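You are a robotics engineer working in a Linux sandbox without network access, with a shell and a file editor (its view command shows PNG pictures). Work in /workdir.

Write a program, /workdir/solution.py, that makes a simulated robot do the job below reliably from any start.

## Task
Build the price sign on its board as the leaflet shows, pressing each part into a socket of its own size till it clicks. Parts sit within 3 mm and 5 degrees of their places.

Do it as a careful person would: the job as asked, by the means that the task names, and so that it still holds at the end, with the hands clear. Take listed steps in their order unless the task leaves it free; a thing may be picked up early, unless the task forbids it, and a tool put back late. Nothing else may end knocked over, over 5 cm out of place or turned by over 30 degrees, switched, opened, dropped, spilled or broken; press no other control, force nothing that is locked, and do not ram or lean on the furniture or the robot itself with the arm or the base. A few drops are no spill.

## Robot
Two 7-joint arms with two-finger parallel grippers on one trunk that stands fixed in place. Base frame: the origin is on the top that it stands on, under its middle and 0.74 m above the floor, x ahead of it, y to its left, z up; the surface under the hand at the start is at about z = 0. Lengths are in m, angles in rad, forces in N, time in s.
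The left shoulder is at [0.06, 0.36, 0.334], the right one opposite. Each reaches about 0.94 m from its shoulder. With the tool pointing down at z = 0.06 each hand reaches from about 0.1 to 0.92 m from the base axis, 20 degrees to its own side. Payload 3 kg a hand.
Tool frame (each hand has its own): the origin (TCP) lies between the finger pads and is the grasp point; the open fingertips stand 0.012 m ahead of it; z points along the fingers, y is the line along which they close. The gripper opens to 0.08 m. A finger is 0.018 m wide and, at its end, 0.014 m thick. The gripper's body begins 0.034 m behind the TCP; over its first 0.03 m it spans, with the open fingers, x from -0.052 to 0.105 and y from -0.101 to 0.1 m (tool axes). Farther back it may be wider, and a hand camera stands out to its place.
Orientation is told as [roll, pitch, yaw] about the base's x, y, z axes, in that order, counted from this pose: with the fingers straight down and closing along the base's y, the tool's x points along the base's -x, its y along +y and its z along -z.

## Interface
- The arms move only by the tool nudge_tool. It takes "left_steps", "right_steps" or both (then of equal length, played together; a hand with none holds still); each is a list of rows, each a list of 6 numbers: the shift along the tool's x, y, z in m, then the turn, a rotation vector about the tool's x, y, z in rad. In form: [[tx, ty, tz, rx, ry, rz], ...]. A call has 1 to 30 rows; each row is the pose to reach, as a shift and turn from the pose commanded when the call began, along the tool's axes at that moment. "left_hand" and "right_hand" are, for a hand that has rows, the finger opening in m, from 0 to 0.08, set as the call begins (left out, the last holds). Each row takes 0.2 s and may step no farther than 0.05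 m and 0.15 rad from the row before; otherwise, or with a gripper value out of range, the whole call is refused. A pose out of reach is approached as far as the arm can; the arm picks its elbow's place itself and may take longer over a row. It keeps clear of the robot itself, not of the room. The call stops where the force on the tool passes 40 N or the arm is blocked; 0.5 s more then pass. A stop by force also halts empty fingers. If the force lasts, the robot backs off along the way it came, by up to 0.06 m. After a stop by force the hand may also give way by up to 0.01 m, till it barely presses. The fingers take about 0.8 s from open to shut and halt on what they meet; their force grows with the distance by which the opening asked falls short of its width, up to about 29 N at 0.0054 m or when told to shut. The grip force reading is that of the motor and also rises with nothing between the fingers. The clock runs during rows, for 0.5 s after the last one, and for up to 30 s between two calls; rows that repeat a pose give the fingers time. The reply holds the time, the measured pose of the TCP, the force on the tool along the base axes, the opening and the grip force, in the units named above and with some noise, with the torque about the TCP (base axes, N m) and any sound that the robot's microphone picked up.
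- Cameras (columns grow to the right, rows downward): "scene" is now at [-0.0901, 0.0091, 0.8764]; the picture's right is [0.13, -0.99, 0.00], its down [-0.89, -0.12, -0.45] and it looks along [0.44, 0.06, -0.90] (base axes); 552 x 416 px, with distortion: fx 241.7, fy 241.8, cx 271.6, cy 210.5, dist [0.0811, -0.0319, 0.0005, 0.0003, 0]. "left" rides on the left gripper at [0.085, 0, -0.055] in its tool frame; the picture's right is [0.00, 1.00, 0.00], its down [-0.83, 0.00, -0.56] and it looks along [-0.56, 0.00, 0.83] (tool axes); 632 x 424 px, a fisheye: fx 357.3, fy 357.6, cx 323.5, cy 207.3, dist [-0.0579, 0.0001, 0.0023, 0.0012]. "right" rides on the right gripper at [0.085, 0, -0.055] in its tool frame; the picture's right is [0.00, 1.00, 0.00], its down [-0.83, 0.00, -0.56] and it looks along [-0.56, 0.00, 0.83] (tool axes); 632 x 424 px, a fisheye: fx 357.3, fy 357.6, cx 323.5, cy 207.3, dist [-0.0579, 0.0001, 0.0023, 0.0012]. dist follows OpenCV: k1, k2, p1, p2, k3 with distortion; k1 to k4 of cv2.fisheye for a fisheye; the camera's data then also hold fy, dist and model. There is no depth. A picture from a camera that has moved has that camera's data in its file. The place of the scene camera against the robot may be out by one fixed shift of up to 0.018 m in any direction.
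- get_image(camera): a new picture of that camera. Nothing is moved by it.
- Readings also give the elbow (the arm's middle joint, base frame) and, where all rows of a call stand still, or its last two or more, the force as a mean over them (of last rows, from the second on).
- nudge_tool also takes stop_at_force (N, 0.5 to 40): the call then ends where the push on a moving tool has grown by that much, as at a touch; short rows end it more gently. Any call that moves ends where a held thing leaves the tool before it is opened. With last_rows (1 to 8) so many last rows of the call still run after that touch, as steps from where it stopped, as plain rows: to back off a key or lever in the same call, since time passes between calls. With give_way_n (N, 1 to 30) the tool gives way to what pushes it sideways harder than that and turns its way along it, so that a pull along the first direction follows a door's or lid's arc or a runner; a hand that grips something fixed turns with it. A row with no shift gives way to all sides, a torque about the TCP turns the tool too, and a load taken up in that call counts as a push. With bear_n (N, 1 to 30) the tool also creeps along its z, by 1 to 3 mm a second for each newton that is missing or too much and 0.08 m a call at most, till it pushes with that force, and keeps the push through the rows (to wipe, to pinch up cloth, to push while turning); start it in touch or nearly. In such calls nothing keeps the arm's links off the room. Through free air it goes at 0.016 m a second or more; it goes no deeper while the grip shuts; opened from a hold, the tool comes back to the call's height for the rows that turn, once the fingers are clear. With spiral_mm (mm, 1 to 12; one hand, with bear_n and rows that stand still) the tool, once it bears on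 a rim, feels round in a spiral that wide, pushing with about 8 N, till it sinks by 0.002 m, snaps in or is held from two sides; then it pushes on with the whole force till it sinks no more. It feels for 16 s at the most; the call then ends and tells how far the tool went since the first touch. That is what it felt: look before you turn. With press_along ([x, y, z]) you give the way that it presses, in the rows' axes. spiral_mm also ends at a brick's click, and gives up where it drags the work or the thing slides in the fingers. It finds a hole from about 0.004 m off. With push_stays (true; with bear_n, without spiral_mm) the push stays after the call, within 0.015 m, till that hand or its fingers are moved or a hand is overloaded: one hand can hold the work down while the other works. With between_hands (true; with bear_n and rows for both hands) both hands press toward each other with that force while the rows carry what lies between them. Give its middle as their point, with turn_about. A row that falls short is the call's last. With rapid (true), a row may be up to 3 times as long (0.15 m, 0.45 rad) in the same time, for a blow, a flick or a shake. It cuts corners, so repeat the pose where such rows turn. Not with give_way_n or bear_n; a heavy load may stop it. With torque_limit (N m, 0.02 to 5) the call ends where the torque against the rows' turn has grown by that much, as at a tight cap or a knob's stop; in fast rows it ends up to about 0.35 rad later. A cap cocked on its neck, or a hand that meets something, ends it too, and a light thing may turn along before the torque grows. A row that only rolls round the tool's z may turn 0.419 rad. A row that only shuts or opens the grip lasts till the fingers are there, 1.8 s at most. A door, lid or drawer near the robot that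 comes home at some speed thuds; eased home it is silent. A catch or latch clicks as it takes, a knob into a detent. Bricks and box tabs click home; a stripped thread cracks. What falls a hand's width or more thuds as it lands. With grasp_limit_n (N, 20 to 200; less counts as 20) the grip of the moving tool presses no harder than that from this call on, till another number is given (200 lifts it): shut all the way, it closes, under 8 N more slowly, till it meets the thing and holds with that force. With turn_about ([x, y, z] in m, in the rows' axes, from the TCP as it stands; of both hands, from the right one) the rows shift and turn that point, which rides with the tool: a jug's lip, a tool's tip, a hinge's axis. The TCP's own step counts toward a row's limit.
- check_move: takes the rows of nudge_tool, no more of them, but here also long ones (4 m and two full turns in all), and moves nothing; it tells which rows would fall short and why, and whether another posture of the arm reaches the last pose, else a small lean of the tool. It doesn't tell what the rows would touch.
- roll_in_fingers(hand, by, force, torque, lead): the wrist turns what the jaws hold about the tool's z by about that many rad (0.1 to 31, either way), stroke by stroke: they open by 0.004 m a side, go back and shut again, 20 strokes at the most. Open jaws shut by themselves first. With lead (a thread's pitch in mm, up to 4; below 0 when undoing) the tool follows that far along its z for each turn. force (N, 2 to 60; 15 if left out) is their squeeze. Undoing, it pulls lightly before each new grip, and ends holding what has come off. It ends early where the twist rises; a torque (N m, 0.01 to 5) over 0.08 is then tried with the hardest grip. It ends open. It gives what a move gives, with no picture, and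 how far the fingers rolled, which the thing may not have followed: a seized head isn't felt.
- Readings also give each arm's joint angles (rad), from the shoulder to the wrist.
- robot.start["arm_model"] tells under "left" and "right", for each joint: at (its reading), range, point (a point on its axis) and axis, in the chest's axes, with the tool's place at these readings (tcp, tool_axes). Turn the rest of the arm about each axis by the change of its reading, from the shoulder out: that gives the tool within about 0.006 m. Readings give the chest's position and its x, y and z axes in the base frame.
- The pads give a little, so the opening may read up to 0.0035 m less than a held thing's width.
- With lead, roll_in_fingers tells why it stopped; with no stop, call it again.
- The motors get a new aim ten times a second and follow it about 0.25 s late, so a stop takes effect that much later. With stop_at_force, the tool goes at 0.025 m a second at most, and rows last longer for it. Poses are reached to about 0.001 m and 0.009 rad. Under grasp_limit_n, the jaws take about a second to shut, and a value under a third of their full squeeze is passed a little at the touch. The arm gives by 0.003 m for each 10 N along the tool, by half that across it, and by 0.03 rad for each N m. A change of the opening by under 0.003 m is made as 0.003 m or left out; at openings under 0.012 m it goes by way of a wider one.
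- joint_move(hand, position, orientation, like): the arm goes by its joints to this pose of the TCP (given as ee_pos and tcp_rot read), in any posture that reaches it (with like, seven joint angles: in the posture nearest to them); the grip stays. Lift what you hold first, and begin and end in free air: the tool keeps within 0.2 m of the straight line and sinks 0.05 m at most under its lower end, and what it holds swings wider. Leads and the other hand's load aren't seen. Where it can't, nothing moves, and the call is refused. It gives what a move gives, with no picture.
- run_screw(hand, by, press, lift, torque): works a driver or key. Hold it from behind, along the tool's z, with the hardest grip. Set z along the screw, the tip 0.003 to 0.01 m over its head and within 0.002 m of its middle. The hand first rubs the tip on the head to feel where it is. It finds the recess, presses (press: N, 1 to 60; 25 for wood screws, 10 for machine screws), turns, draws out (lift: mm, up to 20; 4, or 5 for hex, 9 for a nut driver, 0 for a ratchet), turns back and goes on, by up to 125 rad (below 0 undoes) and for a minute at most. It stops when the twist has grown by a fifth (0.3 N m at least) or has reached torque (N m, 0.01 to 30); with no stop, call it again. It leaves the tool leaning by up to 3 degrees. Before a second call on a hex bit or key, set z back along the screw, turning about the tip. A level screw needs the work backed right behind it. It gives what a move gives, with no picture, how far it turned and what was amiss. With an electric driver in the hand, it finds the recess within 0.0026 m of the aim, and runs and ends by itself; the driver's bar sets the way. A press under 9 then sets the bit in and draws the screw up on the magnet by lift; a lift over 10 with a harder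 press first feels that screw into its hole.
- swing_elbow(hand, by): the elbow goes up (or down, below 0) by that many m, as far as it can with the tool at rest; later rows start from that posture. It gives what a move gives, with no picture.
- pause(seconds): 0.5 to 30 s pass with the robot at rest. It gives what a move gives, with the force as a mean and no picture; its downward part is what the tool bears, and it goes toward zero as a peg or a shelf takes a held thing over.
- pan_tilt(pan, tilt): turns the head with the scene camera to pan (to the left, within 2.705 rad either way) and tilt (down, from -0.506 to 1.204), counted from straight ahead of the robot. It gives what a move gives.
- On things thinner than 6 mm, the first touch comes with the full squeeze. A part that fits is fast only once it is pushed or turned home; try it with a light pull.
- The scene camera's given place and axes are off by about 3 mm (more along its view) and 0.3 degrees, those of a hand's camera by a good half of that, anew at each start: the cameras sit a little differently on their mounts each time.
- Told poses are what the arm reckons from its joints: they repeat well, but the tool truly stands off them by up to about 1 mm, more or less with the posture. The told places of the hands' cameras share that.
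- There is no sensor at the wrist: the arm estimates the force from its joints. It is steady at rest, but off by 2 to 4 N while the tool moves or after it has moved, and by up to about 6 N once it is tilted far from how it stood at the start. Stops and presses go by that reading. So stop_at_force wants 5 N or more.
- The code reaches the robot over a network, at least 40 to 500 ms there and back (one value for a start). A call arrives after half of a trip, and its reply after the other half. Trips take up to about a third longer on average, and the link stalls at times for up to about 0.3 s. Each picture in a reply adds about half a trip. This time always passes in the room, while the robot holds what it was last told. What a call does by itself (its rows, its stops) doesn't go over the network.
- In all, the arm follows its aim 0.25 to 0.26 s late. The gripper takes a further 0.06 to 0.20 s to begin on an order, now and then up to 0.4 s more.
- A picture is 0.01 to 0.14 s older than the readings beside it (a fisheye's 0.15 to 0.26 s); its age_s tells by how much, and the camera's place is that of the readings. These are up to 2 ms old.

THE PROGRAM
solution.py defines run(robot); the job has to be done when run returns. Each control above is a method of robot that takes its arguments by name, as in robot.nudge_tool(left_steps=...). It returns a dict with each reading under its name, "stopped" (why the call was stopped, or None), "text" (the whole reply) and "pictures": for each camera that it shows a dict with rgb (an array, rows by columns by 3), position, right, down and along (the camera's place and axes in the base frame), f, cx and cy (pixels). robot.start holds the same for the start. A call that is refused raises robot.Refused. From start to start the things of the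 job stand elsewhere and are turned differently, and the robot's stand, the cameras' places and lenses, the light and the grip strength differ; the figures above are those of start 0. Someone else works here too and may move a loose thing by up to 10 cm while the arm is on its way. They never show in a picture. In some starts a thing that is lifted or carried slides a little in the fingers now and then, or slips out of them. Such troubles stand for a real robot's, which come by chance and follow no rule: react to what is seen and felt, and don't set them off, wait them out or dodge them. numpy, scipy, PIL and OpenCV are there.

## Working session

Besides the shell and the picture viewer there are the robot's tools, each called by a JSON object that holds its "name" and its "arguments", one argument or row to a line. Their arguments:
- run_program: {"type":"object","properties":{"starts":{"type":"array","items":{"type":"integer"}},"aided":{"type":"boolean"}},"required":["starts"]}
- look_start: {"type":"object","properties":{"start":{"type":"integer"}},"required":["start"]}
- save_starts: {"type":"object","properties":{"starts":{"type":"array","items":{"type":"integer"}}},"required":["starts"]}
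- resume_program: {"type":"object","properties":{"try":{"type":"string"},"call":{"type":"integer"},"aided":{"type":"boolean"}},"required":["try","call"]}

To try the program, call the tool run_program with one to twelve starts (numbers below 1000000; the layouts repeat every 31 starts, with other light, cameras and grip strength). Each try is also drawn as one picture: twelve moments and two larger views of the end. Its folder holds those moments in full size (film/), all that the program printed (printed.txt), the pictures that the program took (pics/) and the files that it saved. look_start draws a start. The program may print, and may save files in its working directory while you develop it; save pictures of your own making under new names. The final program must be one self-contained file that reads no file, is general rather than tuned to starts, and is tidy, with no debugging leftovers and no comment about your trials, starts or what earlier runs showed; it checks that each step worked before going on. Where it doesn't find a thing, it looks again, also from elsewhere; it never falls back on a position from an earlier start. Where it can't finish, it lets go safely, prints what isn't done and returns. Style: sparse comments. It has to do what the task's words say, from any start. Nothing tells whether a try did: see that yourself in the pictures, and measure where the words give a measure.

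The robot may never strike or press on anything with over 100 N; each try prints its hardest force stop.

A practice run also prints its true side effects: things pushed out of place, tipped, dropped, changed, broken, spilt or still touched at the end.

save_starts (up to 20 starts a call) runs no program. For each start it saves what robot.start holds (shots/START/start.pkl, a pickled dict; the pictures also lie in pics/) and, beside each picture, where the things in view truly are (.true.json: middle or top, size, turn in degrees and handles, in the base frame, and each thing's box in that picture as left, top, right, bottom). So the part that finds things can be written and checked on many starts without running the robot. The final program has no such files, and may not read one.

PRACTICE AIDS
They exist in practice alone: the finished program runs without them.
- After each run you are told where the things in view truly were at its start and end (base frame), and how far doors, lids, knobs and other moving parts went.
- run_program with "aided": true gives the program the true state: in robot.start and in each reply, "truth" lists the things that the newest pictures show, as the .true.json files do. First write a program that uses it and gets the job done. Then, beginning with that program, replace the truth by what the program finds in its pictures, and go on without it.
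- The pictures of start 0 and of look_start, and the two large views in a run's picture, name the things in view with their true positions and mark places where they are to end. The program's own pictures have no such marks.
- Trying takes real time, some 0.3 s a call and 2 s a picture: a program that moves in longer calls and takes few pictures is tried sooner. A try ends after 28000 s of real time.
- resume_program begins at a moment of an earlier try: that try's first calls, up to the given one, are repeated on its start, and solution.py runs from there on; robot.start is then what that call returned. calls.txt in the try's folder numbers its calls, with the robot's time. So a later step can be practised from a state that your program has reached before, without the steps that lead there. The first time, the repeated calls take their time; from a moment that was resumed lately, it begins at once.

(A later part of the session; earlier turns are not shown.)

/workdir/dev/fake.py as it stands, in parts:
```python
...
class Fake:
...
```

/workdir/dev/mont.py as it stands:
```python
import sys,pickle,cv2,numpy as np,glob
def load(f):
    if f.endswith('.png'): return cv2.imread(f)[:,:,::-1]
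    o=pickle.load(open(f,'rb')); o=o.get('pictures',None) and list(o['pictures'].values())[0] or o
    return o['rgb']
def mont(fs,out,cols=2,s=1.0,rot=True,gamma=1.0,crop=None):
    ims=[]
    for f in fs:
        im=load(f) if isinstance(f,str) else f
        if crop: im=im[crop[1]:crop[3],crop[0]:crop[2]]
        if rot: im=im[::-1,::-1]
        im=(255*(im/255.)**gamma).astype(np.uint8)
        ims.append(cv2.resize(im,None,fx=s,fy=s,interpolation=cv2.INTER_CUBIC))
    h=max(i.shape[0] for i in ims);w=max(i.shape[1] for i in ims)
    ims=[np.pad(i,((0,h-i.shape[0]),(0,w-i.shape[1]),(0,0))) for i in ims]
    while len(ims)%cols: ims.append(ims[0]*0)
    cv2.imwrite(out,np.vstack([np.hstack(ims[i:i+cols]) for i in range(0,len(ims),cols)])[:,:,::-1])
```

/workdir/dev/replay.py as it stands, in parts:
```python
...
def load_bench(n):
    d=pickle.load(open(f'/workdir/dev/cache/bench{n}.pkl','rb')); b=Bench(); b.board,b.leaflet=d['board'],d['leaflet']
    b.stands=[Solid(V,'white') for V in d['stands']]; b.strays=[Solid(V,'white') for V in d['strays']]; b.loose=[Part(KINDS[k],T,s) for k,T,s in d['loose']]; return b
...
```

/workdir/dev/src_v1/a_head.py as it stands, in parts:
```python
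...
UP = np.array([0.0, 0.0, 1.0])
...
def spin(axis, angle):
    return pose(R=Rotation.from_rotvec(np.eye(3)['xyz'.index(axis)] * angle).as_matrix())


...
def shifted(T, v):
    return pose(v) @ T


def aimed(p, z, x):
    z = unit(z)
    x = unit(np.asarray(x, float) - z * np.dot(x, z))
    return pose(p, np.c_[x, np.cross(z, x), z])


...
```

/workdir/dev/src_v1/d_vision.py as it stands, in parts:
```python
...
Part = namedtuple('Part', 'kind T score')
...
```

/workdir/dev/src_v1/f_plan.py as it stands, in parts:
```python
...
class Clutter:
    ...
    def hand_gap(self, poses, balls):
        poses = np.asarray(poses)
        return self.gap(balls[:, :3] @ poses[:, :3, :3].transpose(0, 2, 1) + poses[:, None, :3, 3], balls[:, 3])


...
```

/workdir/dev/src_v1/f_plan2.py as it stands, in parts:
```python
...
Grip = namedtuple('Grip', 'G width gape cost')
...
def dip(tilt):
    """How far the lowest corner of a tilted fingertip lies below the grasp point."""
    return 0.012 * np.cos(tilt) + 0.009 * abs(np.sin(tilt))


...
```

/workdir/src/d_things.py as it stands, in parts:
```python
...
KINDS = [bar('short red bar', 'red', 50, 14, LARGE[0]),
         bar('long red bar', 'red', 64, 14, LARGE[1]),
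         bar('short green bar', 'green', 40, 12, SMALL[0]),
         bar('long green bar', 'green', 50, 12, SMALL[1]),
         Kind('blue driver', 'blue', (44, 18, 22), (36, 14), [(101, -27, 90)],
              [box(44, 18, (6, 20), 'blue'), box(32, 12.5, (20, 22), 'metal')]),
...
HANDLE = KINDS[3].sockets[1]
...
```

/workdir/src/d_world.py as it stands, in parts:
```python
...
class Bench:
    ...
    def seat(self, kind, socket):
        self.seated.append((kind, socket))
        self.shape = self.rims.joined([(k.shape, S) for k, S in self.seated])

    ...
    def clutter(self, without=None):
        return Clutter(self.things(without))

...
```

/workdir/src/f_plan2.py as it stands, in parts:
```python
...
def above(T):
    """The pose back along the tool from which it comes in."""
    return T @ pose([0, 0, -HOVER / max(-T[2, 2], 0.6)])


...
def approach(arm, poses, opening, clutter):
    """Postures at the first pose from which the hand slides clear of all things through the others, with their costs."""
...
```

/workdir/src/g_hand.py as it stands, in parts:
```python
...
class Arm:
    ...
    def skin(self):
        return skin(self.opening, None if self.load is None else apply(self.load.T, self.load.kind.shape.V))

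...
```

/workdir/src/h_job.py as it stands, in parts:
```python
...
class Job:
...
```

```bash
cd /workdir; cat src/d_things.py src/d_world.py; cat dev/fake.py dev/debug.py dev/logged.py
```

```text
# ---------------------------------------------------------------- the job's things
# A part's frame: origin under its black foot, x along its length, z up as it sits in its socket.

LYING, UPRIGHT, UPTURNED = range(3)
FOOT, RIM, BOARD = 6 * MM, 24 * MM, np.array([240, 195]) * MM


class Kind:
    def __init__(self, name, colour, size, foot, sockets, solids, waist=None):
        self.name, self.colour = name, colour
        self.length, self.width, self.height = np.array(size) * MM
        self.foot, self.finned = np.array(foot) * MM, waist is not None
        self.waist = waist * MM if self.finned else self.width
        self.shape = Shape([box(*foot, (0, 6), 'black')] + solids, MM)
        self.sockets = [pose([x * MM, y * MM, -FOOT]) @ spin('z', np.radians(a)) for x, y, a in sockets]
        self.middle = np.array([0, 0, self.height / 2])
        self.turns = [spin('z', a) for a in np.arange(0, 6, np.pi / 2 if size[0] == size[1] else np.pi)]
        lean = np.arctan2(self.width - self.waist, 2 * (self.height - 8.5 * MM))
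        self.rests = [self.resting(spin('x', a)) for a in (np.pi / 2 + lean, 0, np.pi)[:2 if lean else 3]]
        self.blunt = len(self.shape.V) == 8 * len(self.shape.solids)

    def resting(self, T):
        """The same attitude, with the part on the ground and the middle of its main piece over the origin."""
        x, y, _ = apply(T, max(self.shape.solids, key=lambda s: np.ptp(s.V[:, 2])).V).mean(0)
        return shifted(T, [-x, -y, -apply(T, self.shape.V)[:, 2].min()])

    def attitude(self, T):
        return int(np.argmax([max(rest[2, :3] @ (T @ turn)[2, :3] for turn in self.turns) for rest in self.rests]))

    def put(self, T):
        """The pose at rest on the table that is nearest to this one."""
        rest = self.rests[self.attitude(T)]
        T = max((T @ turn for turn in self.turns), key=lambda S: rest[2, :3] @ S[2, :3])
        return aimed(apply(T, inv(rest)[:3, 3]) * [1, 1, 0], UP, T[:3, 0]) @ rest

    def like(self, T, other):
        """Of the poses that look the same as T, the one nearest to the other."""
        return min((T @ turn for turn in self.turns), key=lambda S: turned(S, other))


def bar(name, colour, length, width, sockets):
    a, b = length / 2, width / 2
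    head = prism([(a, 0), (a - b, b), (b - a, b), (-a, 0), (b - a, -b), (a - b, -b)], 'z', (6, 18), colour)
    return Kind(name, colour, (length, width, 18), (length - width - 2, width - 3), sockets, [head])


def digit(x, y, across, up):
    return ([(x, y + k * up, 0) for k in (-1, 0, 1)],
            [(x + i * across / 2, y + j * up / 2, 90) for i in (-1, 1) for j in (-1, 1)])


LARGE, SMALL = digit(-66, -14, 54, 68), digit(42, -29, 44, 54)
FIN = prism([(-38, 8.5), (-38, 30), (-28, 42), (28, 42), (38, 30), (38, 8.5)], 'y', (-2, 2), 'black')
# In the leaflet's order; sockets in mm and degrees from the board's middle.
KINDS = [bar('short red bar', 'red', 50, 14, LARGE[0]),
         bar('long red bar', 'red', 64, 14, LARGE[1]),
         bar('short green bar', 'green', 40, 12, SMALL[0]),
         bar('long green bar', 'green', 50, 12, SMALL[1]),
         Kind('blue driver', 'blue', (44, 18, 22), (36, 14), [(101, -27, 90)],
              [box(44, 18, (6, 20), 'blue'), box(32, 12.5, (20, 22), 'metal')]),
         Kind('yellow dot', 'yellow', (14, 14, 18), (10, 10), [(-8, -82, 0)], [box(14, 14, (6, 18), 'yellow')]),
         Kind('visor', 'black', (76, 16, 42), (68, 12), [(-66, 84, 0), (42, 55, 0)],
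              [box(76, 16, (6, 8.5), 'black'), FIN], waist=4)]


def rim_walls(kind, socket):
    for turn, (a, b) in zip(range(4), itertools.cycle([kind.foot / MM / 2 + 0.3, kind.foot[::-1] / MM / 2 + 0.3])):
        wall = prism([(a, 0), (a + 2, 0), (a + 2, 6), (a + 1.2, 6), (a, 4.8)], 'y', (-b - 2, b + 2), 'white')
        yield wall.moved(socket @ spin('z', turn * np.pi / 2))


# The board's frame lies at the top of its rims.
PLATE = box(*BOARD / MM, (-24, -6), 'board')
HANDLE = KINDS[3].sockets[1]
RIMS = [wall for kind in KINDS for socket in kind.sockets for wall in rim_walls(kind, socket)]

OCTAGON = np.array([(np.cos(a), np.sin(a)) for a in (np.arange(8) + 0.5) * np.pi / 4]) / np.cos(np.pi / 8)
MAST = [prism(OCTAGON * 51, 'z', (0, 66), 'hand'), box((-110, 74), 56, (84, 108), 'hand'),
        prism(OCTAGON * 17, 'z', (0, 900), 'hand').moved(pose([0, 0, 0.1]) @ spin('y', -0.24))]
ARM_FEET = [Solid([(0.06 + r * np.cos(a), y + r * np.sin(a), z) for a in np.arange(16) * np.pi / 8
                   for r, z in ((0.089, 0), (0.102, 0.035), (0.102, 0.125))], 'hand') for y in (-0.36, 0.36)]
# The leaflet's frame lies in the middle of its lower edge, x pointing to its back.
STAND = [(-2, 0), (146, 266), (195, 266), (195, 0)]
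SURROUNDS = [box((208, 900), 4000, (0, 2000), 'white'), box(1600, (720, 2000), (0, 100), 'white'),
             box(1600, (-2000, -720), (0, 100), 'white')]
UNSEEN = [box((330, 900), 4000, (0, 280), 'white'), box((-50, 900), 4000, (0, 120), 'white'),
          box((745, 900), 4000, (0, 2000), 'white')]

LENS = aimed([0.085, 0, -0.055], [-0.085, 0, 0.125], [0, 1, 0])
PAD_OUTLINE = np.array([(-9.25, -4.6), (10.0, -4.6), (9.85, 9.27), (-8, 9.27)])
OPEN_PADS = Shape([prism(PAD_OUTLINE * k, 'y', (s * a, s * b), colour) for s in (-1, 1)
                   for k, a, b, colour in ((1, 42.45, 48.65, 'pad'), (1.01, 39.95, 42.95, 'hand'))], 0.7 * MM)
PALM = [prism([(-24, -34), (24, -34), (32, -55), (32, -100), (-32, -100), (-32, -55)], 'y', (-101, 101), 'hand'),
        box((-52, -32), 28, (-66, -34), 'pad')]
STALK = [prism([(92, -38), (106, -59), (84, -74), (70, -53)], 'y', (-16, 16), 'pad'),
         prism([(30, -92), (30, -80), (76, -58), (80, -70)], 'y', (-7, 7), 'pad')]


def fingers(opening):
    out = []
    for s in (-1, 1):
        for yz, x, colour in (([(0, -4.6), (8.7, -4.6), (8.7, 12), (0, 12)], 9, 'pad'),
                              ([(8.7, -4.6), (15, -4.6), (13.5, 12), (8.7, 12)], 9, 'hand'),
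                              ([(6, -4.6), (15, -4.6), (26, -22), (26, -34), (10, -34)], 10.5, 'hand')):
            out.append(prism([(s * (opening / MM / 2 + y), z) for y, z in yz], 'x', (-x, x), colour))
    return out


# ---------------------------------------------------------------- what is known of the table

class Bench:
    def __init__(self):
        self.board, self.leaflet, self.stands = None, None, []
        self.loose, self.strays, self.seated = [], [], []
        self.rims = Shape(RIMS, 2 * MM, above=-3 * MM)
        self.shape = self.rims

    def seat(self, kind, socket):
        self.seated.append((kind, socket))
        self.shape = self.rims.joined([(k.shape, S) for k, S in self.seated])

    def free_sockets(self, kind):
        return [S for S in kind.sockets if not any(S is other for _, other in self.seated)]

    def on_board(self, p, margin=0.0):
        return beyond(apply(inv(self.board), p), BOARD) < margin

    def furniture(self):
        if self.leaflet is None:
            return MAST + ARM_FEET + UNSEEN
        return MAST + ARM_FEET + self.stands + [s.moved(pose(self.leaflet[:3, 3])) for s in SURROUNDS]

    def things(self, without=None):
        out = self.furniture() + self.strays + [s for p in self.loose if p is not without for s in p.kind.shape.at(p.T)]
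        if self.leaflet is not None:
            out += [PLATE.moved(self.board)] + [s for k, S in self.seated for s in k.shape.at(self.board @ S)[1:]]
            out += [box(*k.foot / MM + 5, (0, 6), 'white').moved(self.board @ S) for k in KINDS for S in k.sockets]
        return out

    def clutter(self, without=None):
        return Clutter(self.things(without))

    def low_things(self, without=None):
        return Clutter([s for s in self.things(without) if s.V[:, 2].min() < 0.02], floor=-1.0)

    def airspace(self):
        """The clutter for long moves, which pass over all low things, known or not."""
        out = [s for s in self.things() if s.V[:, 2].max() > 0.04] + [box(4000, 4000, (0, 28), 'white')]
        return Clutter(out + ([] if self.leaflet is None else [box(*BOARD / MM, (-24, 14), 'white').moved(self.board)]))

    def fit_board(self, view, T, others=(), slack=4 * MM, reaches=(10, 6, 4, 2, 2)):
        return fit(view, self.shape, T, [slack, slack, slack / 2, slack * 2, slack * 2, slack * 8], view.solids + list(others), reaches)

    def find_board(self, views, P):
        """Search these views for the board; tells whether it was found."""
        best = Fit(None, 0.6, 0, None)
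        for guess in board_guesses(views, P)[:3]:
            for view in sorted(views, key=lambda v: distance(v.eye, guess[:3, 3]))[:3]:
                for T in (guess, guess @ spin('z', np.pi)):
                    f = self.fit_board(view, T, reaches=(6, 4, 3, 2, 2))
                    best = f if f.score > best.score and f.count > 250 else best
        if best.T is not None:
            self.board = aimed([*best.T[:2, 3], RIM], UP, best.T[:3, 0])
        return best.T is not None

    def note(self, view, centre, radius):
        """Bring the list of loose parts up to date about this point. Returns those seen."""
        hidden = MAST + self.stands + [box(*BOARD / MM + 2, (-24, 0), 'white').moved(self.board)]
        blobs = Blobs(view, centre, radius, hidden)
        close = np.linalg.norm(view.eye - centre) < 0.33
        found = [(colour, points, blobs.identify(colour, points, self.loose)) for colour, points, _ in blobs]
        seen = [p for _, _, p in found if p is not None and p.score > 0.35 and self.is_ours(middle(p))]

        def in_sight(P):
            return distance(P.mean(0), centre) < radius - 0.01 and view.shows(P, hidden).all()

        def gone(old):
            there = any(c == old.kind.colour and distance(P.mean(0), middle(old)) < 0.02 for c, P, _ in found)
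            return not there and in_sight(apply(old.T, old.kind.shape.V))

        self.loose = [old for old in self.loose if not gone(old)]
        for new in seen:
            self.add(new, 0.25 * close)
        if view.eye[2] > 0.2:
            odd = [P for colour, P, p in found if len(P) > (400 if colour == 'black' else 100)]
            self.strays = [s for s in self.strays if not in_sight(s.V * [1, 1, 0])] + [heap(P) for P in odd]
        self.strays = [s for s in self.strays if all(distance(s.V.mean(0), middle(p)) > p.kind.length / 2 + 0.015 for p in self.loose)]
        return seen

    def find_askew(self, view, kind):
        """A part of this kind that no known thing accounts for, such as one that fell on the board, or None."""
        known = [s for k, S in self.seated for s in k.shape.at(self.board @ S)] + [PLATE.moved(self.board)]
        known += [s for p in self.loose if p.score > 0.5 for s in p.kind.shape.at(p.T)]
        centre = view.ground([view.size / 2])[0, :2]
        P = chart(centre - 0.19, centre + 0.19, 1.5 * MM, 0.03)
        picture, shown = overhead(view, P, MAST + self.stands)
        seen = (picture.max(2) < 0.6 if kind.finned else colour_masks(picture)[kind.colour]) & shown
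        rims = [s.moved(self.board) for s in RIMS] if kind.finned else []
        own = np.zeros_like(seen)
        own[seen] = np.isin(first_hit(known + rims, view.eye, unit(P[seen] - view.eye))[1], [kind.colour] + ['board'] * kind.finned)
        odd = seen & (cv2.dilate(np.uint8(own), disc(1 if kind.finned else 5)) == 0)
        size = (kind.length - 0.004, kind.height if kind.finned else kind.waist - 0.002)

        def footprint(G):
            return [beyond(G, size) < 0]

        found = []
        for angle in np.arange(0, np.pi, 0.1):
            covered, new = (match(mask, P, footprint, kind.length * 0.6, angle) for mask in (seen, odd))
            found.append(peak((covered + new) * (covered > 0.8) * (new > (0.08 if kind.finned else 0.3)), P, angle))
        score, T = max(found, key=lambda f: f[0])
        if score == 0 or not self.is_ours(T[:3, 3]):
            return None
        return self.lay(view, kind, T, known + [s.moved(self.board) for s in RIMS])

    @staticmethod
    def lay(view, kind, seen, below):
        """The part whose top is seen at this pose, as it would rest on the solids below it."""
        along, T = np.linspace(-0.45, 0.45, 15) * kind.length, seen
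        for _ in range(2):
            grid = apply(T, [(x, y, 0) for x in along for y in (-0.004, 0, 0.004)]) * [1, 1, 0]
            ground = np.maximum(9 - first_hit(below, grid.mean(0) + 9 * UP, unit(grid - grid.mean(0) - 9 * UP))[0], 0).reshape(-1, 3).max(1)
            slope = min(np.linspace(-0.8, 0.8, 33), key=lambda k: (ground - k * along).max() + 0.001 * abs(k))
            base = (ground - slope * along).max()
            top = view.ground(view.project(seen[:3, 3]), base + 0.7 * kind.width)[0]
            T = pose([*top[:2], base], seen[:3, :3])
        guesses = [T @ spin('y', -np.arctan(slope)) @ spin('z', half) @ kind.rests[LYING] for half in (0, np.pi)]
        if kind.finned:
            return Part(kind, guesses[0], 0.0)
        sigma = [3 * MM, 3 * MM, 3 * MM, 0.3, 0.15, 0.1]
        fits = [fit(view, kind.shape, G, sigma, view.solids + below, frame=pose(apply(G, kind.middle), seen[:3, :3])) for G in guesses]
        best = max(fits, key=lambda f: f.score)
        return Part(kind, best.T if best.score > 0.5 else guesses[0], 0.0)

    def behind(self, eye, P):
        """The share of these points that an eye sees against the dark board."""
        return np.isfinite(box(*BOARD / MM + 20, (-24, 12), 'board').moved(self.board).depth(eye, unit(P - eye))).mean()

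    def is_ours(self, p, margin=0.0):
        return abs(p[1] - self.leaflet[1, 3]) < 0.585 - margin and p[0] < self.leaflet[0, 3] + 0.25

    def add(self, new, bonus=1.0):
        reach = max(0.02, 0.45 * new.kind.length * new.kind.finned)
        same = [old for old in self.loose if distance(middle(old), middle(new)) < (reach if old.kind.colour == new.kind.colour else 0.01)]
        if all(new.score + bonus >= old.score for old in same):
            self.forget(*same)
            self.loose.append(new)

    def forget(self, *parts):
        self.loose = [old for old in self.loose if not any(old is p for p in parts)]

    def stock(self, kind):
        """The likeliest loose parts of a kind, as many as are still wanted."""
        return sorted((p for p in self.loose if p.kind is kind), key=lambda p: -p.score)[:len(self.free_sockets(kind))]

    def lacks(self, kind):
        return len(self.stock(kind)) < len(self.free_sockets(kind))


def heap(points):
    """A low box about points that show something unknown."""
    corners = cv2.boxPoints(cv2.minAreaRect(np.float32(points[:, :2] / MM)))
    return prism(corners.round(1).astype(float), 'z', (0, 30), 'white')
"""Kinematic stand-in for the robot with perception taken from the surveys: tests the planning only."""
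from replay import *
import common
from collections import Counter
class Refused(Exception): pass
class Fake:
    Refused=Refused
    def __init__(s,start):
        s.ch={a:Chain(a) for a in('left','right')}; s.q={a:s.ch[a].convert(start[a+'_joint angles']) for a in s.ch}; s.w={a:0.08 for a in s.ch}
        s.start={**start,**s.reply()}; s.moves=0; s.eff=0; s.short=0; s.next_width=None
    def reply(s,**k):
        o=dict(stopped=None,**k)
        for a,c in s.ch.items():
            T=c.tool(s.q[a]); o[a+'_ee_pos']=T[:3,3]; o[a+'_tcp_rot']=Rotation.from_matrix(T[:3,:3]@DOWN).as_euler('xyz'); o[a+'_joint angles']=c.convert(s.q[a]); o[a+'_gripper_width']=s.w[a]; o[a+'_force']=[0,0,0]
        return o
    def joint_move(s,hand,position,orientation,like):
        q=s.ch[hand].convert(like); s.moves+=1; s.eff+=abs(q-s.q[hand]).max(); s.q[hand]=q; return s.reply()
    def nudge_tool(s,**k):
        a='left' if 'left_steps' in k else 'right'; c=s.ch[a]; T=c.tool(s.q[a])
        for r in k[a+'_steps']:
            q=c.follow(s.q[a][None],T@twist(np.array(r)))[0]
            if np.isnan(q).any() or c.margin(q)<0: s.short+=1; break
            s.q[a]=q
        if a+'_hand' in k: s.w[a]=k[a+'_hand'] or s.next_width or 0; s.next_width=None
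        return s.reply(heard='snap' if 'bear_n' in k else None)
def play(n,verbose=False):
    start=pickle.load(open(f'/workdir/shots/{n}/start.pkl','rb')); robot=Fake(start); job=Job(robot); b=job.bench=load_bench(n)
    b.loose=[p for k in KINDS for p in b.stock(k)]
    b.loose=[p._replace(T=aimed(middle(p)*[1,1,0],UP,p.T[:3,0])@p.kind.rests[0]) if p.kind.attitude(p.T)==1 and p.kind.colour!='blue' else p for p in b.loose]
    world=list(b.loose); notes=[]; B=b.board
    def note(view,centre,radius):
        seen=[p for p in world if distance(middle(p),centre)<radius]
        for p in seen: b.add(p)
        return seen
    b.note=note; job.check_board=lambda *a:b.board; job.check_load=lambda *a:None; job.proud=lambda *a:0.0; job.search=lambda *a:None; job.examine=lambda *a:None; job.stands_out=lambda *a:False
    for arm in job.arms:
        arm.view=lambda:None
        def grasp(width,arm=arm):
            robot.next_width=width; ok=Arm.grasp(arm,width)
            world[:]=[p for p in world if p is not job.current]; return ok
        arm.grasp=grasp
    sd=job.set_down
    def set_down(arm,spots):
        old=list(b.loose); sd(arm,spots); world.extend(p for p in b.loose if not any(p is w for w in old)); notes.append('detour')
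    job.set_down=set_down
    dr=job.drag
    def drag(arm,part,ways,spot):
        dr(arm,part,ways,spot); new=part._replace(T=spot); world[:]=[new if p is part else p for p in world]; b.forget(part); b.add(new); notes.append(f'drag {part.kind.name[:9]} {np.round(middle(part)[:2]*1e3)}')
    job.drag=drag
    sb=job.shift_board
    def shift_board(shift):
        job.current=None; sb(shift); notes.append(f'shift {shift*1e3} at {len(b.seated)}')
    job.shift_board=shift_board
    ch=job.choose; costs=[]
    def choose(*a):
        t=time.time(); p=ch(*a); costs.append(p.cost); job.current=p.part
        if verbose: print('  ',p.arm.side,round(p.cost,2),pp(p.part),None if p.spot is None else p.spot[:3,3],f'{time.time()-t:.1f}s')
        return p
    job.choose=choose
    common.print=lambda *a:notes.append(a[-1])
    t=time.time()
    for arm in job.arms: arm.rise(0.38-arm.T[2,3])
    for k in KINDS: job.build(k)
    del common.print
    left=[pp(p) for p in world]
    print(n,f'{time.time()-t:.0f}s moves {robot.moves} short {robot.short} max {max(costs,default=0):.1f}',dict(Counter(notes)),'LEFT' if left else '',left or '',flush=True)
if __name__=='__main__':
    for n in map(int,sys.argv[1:]): play(n,len(sys.argv)==2)


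import traceback
_view, _n = Arm.view, [0]
def LOG(*a): print('   #', *a, file=ROBOT.log)
def view(self):
    v = _view(self); tag = sys._getframe(1).f_code.co_name
    pickle.dump(dict(truth=ROBOT.truth, pic=v.pic, T=v.T, tool=self.T, side=self.side, q={a.side: a.q for a in (self, self.other)},
                     tools={a.side: a.T for a in (self, self.other)}, opening={a.side: a.opening for a in (self, self.other)},
                     load={a.side: a.load and (KINDS.index(a.load.kind), a.load.T) for a in (self, self.other)}, board=JOB.bench.board,
                     seated=[(KINDS.index(k), S) for k, S in JOB.bench.seated], leaflet=JOB.bench.leaflet), open(f'v{ROBOT.n:04d}_{tag}.pkl', 'wb'))
    return v
import sys
Arm.view = view
def wrap(owner, name, show):
    f = getattr(owner, name) if not isinstance(owner, dict) else owner[name]
    def g(*a, **k):
        t = time.process_time()
        try: r = f(*a, **k)
        except Trouble as e:
            LOG(name, 'TROUBLE', e.args); raise
        s = show(r, *a, **k)
        if s is not None: LOG(name, f'({time.process_time() - t:.1f}s)', s)
        return r
    if isinstance(owner, dict): owner[name] = g
    else: setattr(owner, name, g)
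def mm(T): return untwist(T) * 1e3
def pp(p): return f'{p.kind.name}/{p.kind.attitude(p.T)} {middle(p) * 1e3} {np.degrees(np.arctan2(p.T[1, 0], p.T[0, 0])):.0f} s={p.score:.2f}'
wrap(Bench, 'note', lambda r, *a, **k: '; '.join(pp(p) for p in r) + f' | loose {len(a[0].loose)} strays {len(a[0].strays)}')
wrap(Bench, 'find_board', lambda r, b, *a: f'{r} {None if b.board is None else mm(b.board)}')
wrap(Bench, 'fit_board', lambda r, b, v, T, *a, **k: None if 'reaches' in k else f'{r.score:.2f} n={r.count} {mm(inv(T) @ r.T)}')
wrap(globals(), 'locate', lambda r, v, kind, T, *a: f'{r.score:.2f} n={r.count} {mm(inv(T) @ r.T)}')
wrap(Job, 'choose', lambda r, *a: f'==== {r.arm.side} cost {r.cost:.2f} {pp(r.part)} spot {None if r.spot is None else mm(r.spot)}')
wrap(Job, 'seating_grips', lambda r, j, arm, kind: f'{arm.side} {[round(float(g.cost), 2) for g in r[::2]]}')
wrap(Job, 'meetings', lambda r, *a: f'{r and r.cost.min()}')
wrap(Job, 'proud', lambda r, *a: f'{r if r is None else round(r * 1e3, 2)}')
wrap(Job, 'push', lambda r, j, arm, *a, **k: f'{r}')
wrap(Job, 'mount', lambda r, *a: 'ok')
wrap(Job, 'survey', lambda r, j: f'{[(a.calibrated, mm(inv(LENS) @ a.mount)) for a in j.arms]} leaflet {mm(j.bench.leaflet)} ' + str([len([p for p in j.bench.loose if p.kind is k]) for k in KINDS]))
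_init = Job.__init__
def init(self, robot):
    global JOB
    JOB = self; _init(self, robot)
Job.__init__ = init
_run = run
def run(robot):
    global ROBOT
    ROBOT = Logged(robot)
    try: _run(ROBOT)
    except Exception:
        traceback.print_exc(file=ROBOT.log); raise


import pickle, time
np.set_printoptions(precision=2, suppress=True, linewidth=190)
class Logged:
    def __init__(s, robot):
        s.truth = None
        s.r, s.start, s.Refused, s.n, s.t0, s.log = robot, robot.start, robot.Refused, 0, time.time(), open('log.txt', 'w', buffering=1)
    def __getattr__(s, name):
        def call(**a):
            side = a.get('hand') or a.get('camera') or ('left' if 'left_steps' in a else 'right')
            brief = {k: (f'{len(v)} rows to {np.array(v[-1]) * 1e3}' if k.endswith('steps') else np.round(Chain(side).convert(v), 2).tolist() if k == 'like' else np.round(v, 4).tolist() if k in ('position', 'orientation') else v) for k, v in a.items()}
            try: o = getattr(s.r, name)(**a)
            except s.Refused as e:
                print('REFUSED', name, brief, e, file=s.log); raise
            s.n += 1
            if o.get('truth') is not None: s.truth = o['truth']
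            ex = [l for l in o['text'].split('\n') if not l.startswith(('time', 'left_', 'right_', 'chest', 'head', 'left joints', 'right joints', 'taken', 'truth'))]
            more = '' if 'time' not in o or side == 'scene' else f"t={o['time']:.1f} p={np.array(o[side + '_ee_pos']) * 1e3} q={Chain(side).convert(o[side + '_joint angles'])} F={o[side + '_force']} w={o[side + '_gripper_width']} g={o[side + '_finger_force']}"
            print(s.n, f'[{time.time() - s.t0:.0f}]', name, brief, '->', more, o['stopped'] or '', *ex, file=s.log)
            return o
        return call
```

```bash
cd /workdir; cat src/f_plan.py src/g_hand.py
```

```text
# ---------------------------------------------------------------- keeping clear

def skin(opening, load=None):
    """Small balls on the hand's surface, as rows of x, y, z, radius in the tool frame. Each radius holds a margin."""
    rows = [(s * x, y, z, 16) for x, z in ((13, -46), (20, -62), (20, -88)) for s in (-1, 1) for y in np.linspace(-90, 90, 8)]
    rows += [(-45, y, z, 11) for y in (-7, 7) for z in (-41, -59)] + [(50, 0, -76, 14)]
    rows += [(x, y, z, 11) for y in (-9, 9) for x, z in ((90, -47), (97, -60), (82, -65), (79, -55))]
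    tip = [(x, y, 10.5, 3) for x in (-7.5, 0, 7.5) for y in (1.5, 7, 12.5)] + [(x, y, z, 3.5) for x in (-7.5, 7.5) for y, z in (
        (1.5, 3), (13, 3), (14, -5), (19, -13), (24.5, -22))]
    rows += [(x, s * (opening / MM / 2 + y), z, r) for s in (-1, 1) for x, y, z, r in tip]
    rows = np.array(rows) * MM
    return rows if load is None else np.vstack([rows, np.c_[load, np.full(len(load), 2 * MM)]])


class Clutter:
    """The table and the convex things on it."""

    def __init__(self, solids, floor=0.0):
        self.groups, self.floor = [], floor
        for group in ([s for s in solids if s.V[:, 2].max() < 0.07], [s for s in solids if s.V[:, 2].max() >= 0.07]):
            if group:
                n = max(len(s.d) for s in group)
                planes = np.float32([np.resize(np.c_[s.N, s.d], (n, 4)) for s in group]).transpose(2, 1, 0)
                self.groups.append((planes.reshape(4, -1), n, max(s.V[:, 2].max() for s in group)))

    def gap(self, P, radius):
        """The least gap for each set of balls."""
        gap = P[..., 2] - radius - self.floor
        for planes, n, top in self.groups:
            near = P[..., 2] - radius < top + 0.03
            d = (np.float32(P[near]) @ planes[:3] + planes[3]).reshape(-1, n, planes.shape[1] // n).max(1).min(1)
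            gap[near] = np.minimum(gap[near], d - np.broadcast_to(radius, near.shape)[near])
        return gap.min(-1)

    def hand_gap(self, poses, balls):
        poses = np.asarray(poses)
        return self.gap(balls[:, :3] @ poses[:, :3, :3].transpose(0, 2, 1) + poses[:, None, :3, 3], balls[:, 3])


def line(A, B, step=6 * MM):
    move = untwist(inv(A) @ B)
    n = int(max(np.linalg.norm(move[:3]) / step, np.linalg.norm(move[3:]) / 0.1)) + 1
    return [A @ twist(move * i / n) for i in range(n + 1)]


Body = namedtuple('Body', 'links hand')


def body(chain, q, hand):
    return Body(np.c_[chain.balls(q)[0], RADIUS][~IN_HAND], np.c_[apply(chain.tool(q), hand[:, :3]), hand[:, 3]])


def link_slack(chain, Q, clutter, other):
    """Clearance beyond the wanted margins: of the links from things, and of the arm from itself and the other."""
    B, links = chain.balls(Q), (FRAME > 1) & ~IN_HAND
    slack = np.minimum(own_gap(B) - 0.018, clutter.gap(B[:, links], RADIUS[links]) - 0.02)
    if other is not None:
        slack = np.minimum(slack, gaps_between(B[:, FRAME > 1], RADIUS[FRAME > 1], other.links) - 0.02)
        slack = np.minimum(slack, gaps_between(B[:, links], RADIUS[links], other.hand) - 0.02)
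    return slack


def slack(chain, Q, clutter, hand, other):
    P, R = chain.frames(Q)
    H = hand[:, :3] @ R[:, 8].transpose(0, 2, 1) + P[:, 8:]
    gap = clutter.gap(H, hand[:, 3])
    near = np.linalg.norm(P[:, 8] - other.hand[:, :3].mean(0), axis=1) < 0.3
    if near.any():
        gap[near] = np.minimum(gap[near], gaps_between(H[near], hand[:, 3], other.hand))
    return np.minimum(link_slack(chain, Q, clutter, other), gap - 0.015)


def effort(A, B):
    d = abs(np.asarray(A) - B)
    return d.max(-1) + 0.25 * np.linalg.norm(d, axis=-1)


def route(chain, a, b, room, tries):
    """Postures leading from a to b on straight lines in joint space, or None. room(Q) is the slack."""
    ends = np.array([a, b])
    at_ends = np.minimum(room(ends), 0.005) - 0.002

    def free(Q):
        need = (at_ends + 0.025 * np.linalg.norm(Q[:, None] - ends, axis=2)).min(1)
        return room(Q) > np.minimum(need, 0)

    def clear(p, q):
        Q = np.linspace(p, q, int(abs(q - p).max() / 0.025) + 3)
        return free(Q[::6]).all() and free(Q).all()

    if clear(a, b):
        return [b]
    rng = np.random.default_rng(tries)
    V = a + rng.uniform(0, 1, (tries, 1)) * (b - a) + rng.normal(0, 1, (tries, 7)) * rng.uniform(0.1, 0.9, (tries, 1))
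    V = V[chain.margin(V) > 0.06]
    V = V[room(V) > 0.005] if len(V) else V
    after_a, before_b = [], []
    for v in V[np.argsort(effort(V, a) + effort(V, b))]:
        first, second = clear(a, v), clear(v, b)
        if first and second:
            return [v, b]
        after_a += [v] * int(first)
        before_b += [v] * int(second)
    pairs = sorted(itertools.product(after_a, before_b), key=lambda p: effort(a, p[0]) + effort(*p) + effort(p[1], b))
    return next(([u, v, b] for u, v in pairs[:tries // 3] if clear(u, v)), None)


def legs(chain, a, b):
    """Split a move so that the tool neither strays nor sinks more than the robot allows."""
    P = chain.frames(np.linspace(a, b, 21))[0][:, 8]
    strays = np.linalg.norm(P - np.linspace(P[0], P[-1], 21), axis=1).max()
    if strays < 0.16 and min(P[0, 2], P[-1, 2]) - P[:, 2].min() < 0.035:
        return [b]
    return legs(chain, a, (a + b) / 2) + legs(chain, (a + b) / 2, b)


def strain(chain, Q):
    """How awkward these postures are."""
    return 0.1 / np.maximum(chain.margin(Q), 0.01) + 0.12 * (Q[:, 2] ** 2 + Q[:, 4] ** 2) + 3 * np.maximum(Q[:, 3] + 1, 0)


def postures(chain, poses, clutter, other):
    """Postures at the first pose from which the arm can slide through the others, with their costs."""
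    Q = chain.solve(poses[0])
    cost, now = np.zeros(len(Q)), Q
    for i, T in enumerate(poses):
        now = chain.follow(now, T) if i else now
        keep = (chain.margin(now) > 0.06) & (now[:, 3] < -0.55) & (abs(now - Q).max(1) < 0.7)
        Q, now, cost = Q[keep], now[keep], cost[keep]
        if not len(Q):
            break
        room = link_slack(chain, now, clutter, other)
        cost = np.maximum(cost, strain(chain, now) + 25 * np.maximum(0.02 - room, 0))
        Q, now, cost = (x[room > -0.008] for x in (Q, now, cost))
    return Q, cost


# ---------------------------------------------------------------- moving an arm

class Trouble(Exception):
    """A step didn't work. The second argument, if any, is the place to look at next."""


class Dropped(Trouble):
    pass


Held = namedtuple('Held', 'kind T grip')


class Arm:
    def __init__(self, robot, side):
        self.robot, self.side, self.chain = robot, side, Chain(side)
        self.load, self.other, self.mount, self.calibrated = None, None, LENS, False
        self.clicked, self.snags = False, []
        self.read(robot.start)

    def read(self, reply):
        s = self.side
        self.T = pose(reply[s + '_ee_pos'], Rotation.from_euler('xyz', reply[s + '_tcp_rot']).as_matrix() @ DOWN)
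        self.q = self.chain.convert(reply[s + '_joint angles'])
        self.opening, self.force = reply[s + '_gripper_width'], np.array(reply[s + '_force'])

    def call(self, name, **arguments):
        reply = getattr(self.robot, name)(**arguments)
        self.clicked |= any(word in str(reply.get('heard')) for word in ('snap', 'click'))
        for arm in (self, self.other):
            arm.read(reply)
        for arm in (self, self.other):
            if arm.load is not None and arm.opening < min(arm.load.grip.width / 2, arm.load.grip.width - 1.5 * MM):
                kind, arm.load = arm.load.kind, None
                raise Dropped(f'the {kind.name} slipped out', arm.T[:3, 3] * [1, 1, 0])
        return reply

    @property
    def held_at(self):
        return self.T @ self.load.T

    def body(self):
        return body(self.chain, self.q, self.skin())

    def stump(self):
        """The pieces of this arm that cannot get out of the way."""
        column = [(0, 0, z, radius) for z, radius in ((0.165, 0.064), (0.225, 0.07), (0.29, 0.085), (0.333, 0.09))]
        return Body(np.vstack([BALLS[FRAME == 0, 1:], column]) + [*self.chain.base, 0], np.array([[0, 0, 9.0, 0]]))

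    def skin(self):
        return skin(self.opening, None if self.load is None else apply(self.load.T, self.load.kind.shape.V))

    def slide(self, *poses, speed=0.12, **how):
        """Move the tool on straight lines through these poses; tells whether it got there."""
        path = [self.T]
        for T in poses:
            path += line(path[-1], T, 0.2 * speed)[1:]
        for i in range(1, len(path), 30):
            if self.rows([untwist(inv(self.T) @ T).tolist() for T in path[i:i + 30]], **how)['stopped']:
                return False
        return apart(self.T, path[-1]) < 2.5 * MM and turned(self.T, path[-1]) < 0.04

    def rows(self, rows, **how):
        return self.call('nudge_tool', **{self.side + '_steps': rows}, **how)

    def still(self, count, **how):
        return self.rows([[0.0] * 6] * count, **how)

    def jaws(self, opening):
        if abs(opening - self.opening) > 1.5 * MM:
            self.still(3, **{self.side + '_hand': float(min(opening, 0.08))})

    def grasp(self, width):
        """Shut the fingers; tells whether they met a thing of this width."""
        self.still(5, **{self.side + '_hand': 0.0})
        for _ in range(2):
            if self.opening > width + 2 * MM:
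                self.still(3)
        return max(width - 4 * MM, width / 2) < self.opening < width + 2 * MM

    def bear(self, force, *poses, **how):
        """Press down with this force, on the spot or on the way through these poses."""
        how.update(bear_n=force, press_along=(-self.T[2, :3]).tolist())
        return self.slide(*poses, speed=0.05, **how) if poses else self.still(3, **how)

    def release(self, opening):
        self.load = None
        self.jaws(opening)

    def rise(self, by):
        return self.slide(shifted(self.T, UP * by))

    def joint_move(self, q):
        T = self.chain.tool(q)
        return self.call('joint_move', hand=self.side, position=T[:3, 3].tolist(), like=self.chain.convert(q).tolist(),
                         orientation=Rotation.from_matrix(T[:3, :3] @ DOWN).as_euler('xyz').tolist())

    def swing(self, q, halvings=3):
        """Go straight to a posture, in shorter steps if the robot refuses, and back again if it meets something."""
        start = self.q
        try:
            if not self.joint_move(q)['stopped']:
                return True
            halvings = 0
            self.joint_move(start)
        except self.robot.Refused:
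            pass
        return halvings > 0 and abs(q - start).max() > 0.2 and all(self.swing(v, halvings - 1) for v in ((start + q) / 2, q))

    def travel(self, Q, cost, clutter):
        """Go to the cheapest of these postures to which there is a way; returns its index, or None."""
        other, hand = self.other.body(), self.skin()
        cost = cost + effort(Q, self.q) + 99 * (link_slack(self.chain, Q, clutter, other) < -0.012)
        for attempt in range(5):
            if cost.min() > 90:
                break
            best = cost.argmin()
            path = route(self.chain, self.q, Q[best], lambda V: slack(self.chain, V, clutter, hand, other), 200 + 100 * attempt)
            if path and all(self.swing(q) for via in path for q in legs(self.chain, self.q, via)):
                return best
            cost = cost + 1.5 * (effort(Q, Q[best]) < 0.6)
            self.snags += [self.chain.tool(Q[best])] * (attempt == 0)
        return None

    def view(self):
        other = self.other
        solids = [s.moved(self.T) for s in fingers(self.opening) + PALM]
        solids += [s.moved(other.T) for s in fingers(other.opening) + PALM + STALK]
        balls = np.vstack([self.body().links[FRAME[~IN_HAND] < 6], other.body().links])
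        view = View(self.robot.get_image(camera=self.side)['pictures'][self.side], self.T @ self.mount, solids, balls)
        if not self.calibrated and self.opening > 0.079:
            self.calibrate(view)
        return view

    def calibrate(self, view):
        """Find where the camera sits from the open finger pads in its picture."""
        guesses = [self.T @ pose(np.array([0.83, 0, 0.56]) * k * MM) for k in (-2, 0, 2)]
        best = max((fit(view, OPEN_PADS, T, [2 * MM] * 3 + [1e-3] * 3, reaches=(12, 8, 5, 3, 2, 2)) for T in guesses),
                   key=lambda f: f.score)
        if best.score > 0.75:
            self.mount, self.calibrated = inv(best.T) @ view.T, True
            view.T = self.T @ self.mount
```

```bash
cd /workdir/dev; export OMP_NUM_THREADS=1; cat replay.py common.py | head -90; ls cache; cat > t11.py <<'E'
from fake import *
n=int(sys.argv[1])
start=pickle.load(open(f'/workdir/shots/{n}/start.pkl','rb')); robot=Fake(start); job=Job(robot); b=job.bench=load_bench(n)
print(b.board[:3,3], np.degrees(np.arctan2(b.board[1,0],b.board[0,0])))
for k in KINDS[:1]:
    for S in k.sockets: b.seat(k,S)
for S in KINDS[1].sockets[:2]: b.seat(KINDS[1],S)
handle = Part(None, b.board @ HANDLE, 1)
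print(handle.T[:3,3])
grips = [Grip(aimed([0, 0, TIP_GAP + dip(tilt)], -UP, [1, 0, 0]) @ spin('z', half) @ spin('y', tilt), 0.0136, 0.021, 4 * abs(tilt))
                 for tilt in (0, 0.25, -0.25) for half in (0, np.pi)]
cl=b.clutter()
for g in grips:
    T=handle.T@g.G
    print(T[:3,3], cl.hand_gap([above(T),T,shifted(T,[0.032,-0.0185,0])],skin(g.gape)), [len(approach(a,[above(T),T],g.gape,cl)[0]) for a in job.arms])
E
python3 t11.py 26
```

```text
from common import *
def views_of(n):
    for r in ('019','020','017'):
        fs=sorted(glob.glob(f'/workdir/runs/{r}_start{n}/v00[012]*_look.pkl'))[:8]
        if fs: return [dview(f)[0] for f in fs]
    return [surveyview(f) for f in sorted(glob.glob(f'/workdir/runs/014_start{n}/v*.pkl'))]
def stage(n):
    f=f'/workdir/dev/cache/stage{n}.pkl'; V=views_of(n); b=Bench()
    if os.path.exists(f): b.board,b.leaflet=pickle.load(open(f,'rb'))
    else:
        gaze=np.mean([v.ground([v.size/2])[0][1] for v in V]); area=[-0.06,gaze-0.62],[0.76,gaze+0.62]
        assert b.find_board(V,chart(*area,3*MM,RIM)); s,b.leaflet=find_leaflet(V,chart(*area,2*MM,0.0),b.board); pickle.dump((b.board,b.leaflet),open(f,'wb'))
    b.stands=find_stands(V,b.leaflet); return V,b
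def load_bench(n):
    d=pickle.load(open(f'/workdir/dev/cache/bench{n}.pkl','rb')); b=Bench(); b.board,b.leaflet=d['board'],d['leaflet']
    b.stands=[Solid(V,'white') for V in d['stands']]; b.strays=[Solid(V,'white') for V in d['strays']]; b.loose=[Part(KINDS[k],T,s) for k,T,s in d['loose']]; return b
if __name__=='__main__':
  os.makedirs('/workdir/dev/cache',exist_ok=True)
  for n in map(int,sys.argv[1:]):
    V,b=stage(n); t=time.time()
    for v in V: b.note(v,v.ground([v.size/2])[0],0.27)
    pickle.dump(dict(board=b.board,leaflet=b.leaflet,stands=[s.V for s in b.stands],strays=[s.V for s in b.strays],loose=[(KINDS.index(p.kind),p.T,p.score) for p in b.loose]),open(f'/workdir/dev/cache/bench{n}.pkl','wb'))
    bad=[t['name']+str(t['centre'][:2]) for t in truth(n) if t['name'] in [k.name for k in KINDS] and not any(p.kind.name==t['name'] and distance(middle(p),np.array(t['centre']))<0.005 and p.kind.attitude(p.T)==(1 if 'driver' in t['name'] else 0) for p in b.loose)]
    sp=lambda p:f'{p.kind.name[:6]}/{p.kind.attitude(p.T)}({middle(p)[0]*1e3:.0f},{middle(p)[1]*1e3:.0f}){p.score:.2f}'
    print(n,f'{time.time()-t:.0f}s',''.join(str(sum(p.kind is k for p in b.loose)) for k in KINDS),'strays',len(b.strays),*[sp(p) for p in b.loose if p.score<0.6 or p.kind.name in('visor','blue driver')],'BAD' if bad else '',*bad,flush=True)
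import pickle,sys,glob,json,time
def use(*names):
    exec(compile(''.join(open(f'/workdir/src/{n}.py').read() for n in names),'src','exec'),globals())
import os
use(*sorted(f[:-3] for f in os.listdir('/workdir/src') if f.endswith('.py')))
np.set_printoptions(precision=2,suppress=True,linewidth=170)
def toolpose(o,side): return pose(o[side+'_ee_pos'],Rotation.from_euler('xyz',o[side+'_tcp_rot']).as_matrix()@DOWN)
def snapview(f):
    o=pickle.load(open(f,'rb')); side=list(o['pictures'])[0]; return View(o['pictures'][side]),o,side
def overlay(v,items,s=3,pad=25,gamma=0.6,whole=False):
    pts=[]
    for shape,T,others in items:
        P,n,c=outline(v,shape,T,others); pts.append(v.project(apply(T,P)))
    pts=np.vstack(pts); lo=np.maximum(pts.min(0)-pad,0).astype(int); hi=np.minimum(pts.max(0)+pad,v.size).astype(int)
    if whole: lo,hi=np.array([0,0]),v.size
    im=(255*(v.rgb[lo[1]:hi[1],lo[0]:hi[0]]/255)**gamma).astype(np.uint8); im=cv2.resize(im,None,fx=s,fy=s,interpolation=cv2.INTER_CUBIC)
    for p in pts: cv2.circle(im,tuple((((p-lo+0.5)*s-0.5)*16).astype(int)),16,(255,255,0),-1,cv2.LINE_AA,4)
    return im
from mont import mont
def draw(v,solids,s=1.5,im=None,col=(255,0,0)):
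    if im is None: im=cv2.resize((255*(v.rgb/255)**0.6).astype(np.uint8),None,fx=s,fy=s,interpolation=cv2.INTER_CUBIC)
    for so in solids:
        for a,b,_,_ in so.edges():
            P=np.linspace(a,b,20); ok=(unit(P-v.eye)@v.T[:3,2])>0.3
            if ok.sum()>1: cv2.polylines(im,[((v.project(P[ok])+0.5)*s).astype(np.int32)],False,col,1)
    return im
def loadview(f):
    d=pickle.load(open(f,'rb')); return View(d['pic'],d['T'])
def surveyview(f):
    d=pickle.load(open(f,'rb')); so=[];B=[]
    for side,q in d['q'].items():
        c=Chain(side); own=side==d['side']; T=d['tool'] if own else c.tool(q)
        so+=[s.moved(T) for s in fingers(0.08)+PALM+([] if own else STALK)]; B.append(np.c_[c.balls(q)[0],RADIUS][FRAME<(6 if own else 8)])
    return View(d['pic'],d['T'],so,np.vstack(B))
def truth(n):
    tr=[]
    for f in glob.glob(f'/workdir/shots/{n%31}/pics/*.true.json'):
        for t in json.load(open(f))['things']:
            if not any(np.allclose(t['centre'],u['centre']) for u in tr): tr.append(t)
    return tr
def heading(T): return np.arctan2(T[1,0],T[0,0])
def dview(f):
    d=pickle.load(open(f,'rb')); so=[];B=[]
    for side,q in d['q'].items():
        c=Chain(side); own=side==d['side']; T=d['tools'][side]
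        so+=[s.moved(T) for s in fingers(d['opening'][side])+PALM+([] if own else STALK)]; B.append(np.c_[c.balls(q)[0],RADIUS][FRAME<(6 if own else 8)])
    return View(d['pic'],d['T'],so,np.vstack(B)),d
def vfile(run,n): return glob.glob(f'/workdir/runs/{run}/v{n:04d}_*.pkl')[0]
def bench_of(d):
    b=Bench(); b.board,b.leaflet=d['board'],d['leaflet']; b.stands=[prism(STAND,'y',(-228,228),'white').moved(b.leaflet)]
    for k,S in d['seated']: b.seat(KINDS[k],[s for s in KINDS[k].sockets if np.allclose(s,S)][0])
    return b
def pp(p): return f'{p.kind.name}/{p.kind.attitude(p.T)} {middle(p) * 1e3} {np.degrees(np.arctan2(p.T[1, 0], p.T[0, 0])):.0f} s={p.score:.2f}'
bench0.pkl
bench1.pkl
bench10.pkl
bench11.pkl
bench12.pkl
bench13.pkl
bench14.pkl
bench15.pkl
bench16.pkl
bench17.pkl
bench18.pkl
bench19.pkl
bench2.pkl
bench20.pkl
bench21.pkl
bench22.pkl
bench23.pkl
bench24.pkl
bench25.pkl
bench26.pkl
bench27.pkl
bench28.pkl
bench29.pkl
bench3.pkl
bench30.pkl
bench4.pkl
bench5.pkl
bench6.pkl
bench7.pkl
bench8.pkl
bench9.pkl
stage0.pkl
stage1.pkl
stage10.pkl
stage11.pkl
stage12.pkl
stage13.pkl
stage14.pkl
stage15.pkl
stage16.pkl
stage17.pkl
stage18.pkl
stage19.pkl
stage2.pkl
stage20.pkl
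stage21.pkl
stage22.pkl
stage23.pkl
stage24.pkl
stage25.pkl
stage26.pkl
stage27.pkl
stage28.pkl
stage29.pkl
stage3.pkl
stage30.pkl
stage4.pkl
stage5.pkl
stage6.pkl
stage7.pkl
stage8.pkl
stage9.pkl
[0.21 0.   0.02] 17.2893101831439
[0.23 0.01 0.02]
[0.23 0.01 0.03] [ 0.04  0.   -0.01] [38, 24]
[0.23 0.01 0.03] [ 0.04  0.   -0.01] [17, 35]
[0.23 0.01 0.03] [ 0.04  0.   -0.  ] [34, 53]
[0.23 0.01 0.03] [ 0.04  0.   -0.  ] [53, 32]
[0.23 0.01 0.03] [ 0.04  0.   -0.  ] [65, 15]
[0.23 0.01 0.03] [ 0.04  0.   -0.  ] [21, 64]
```

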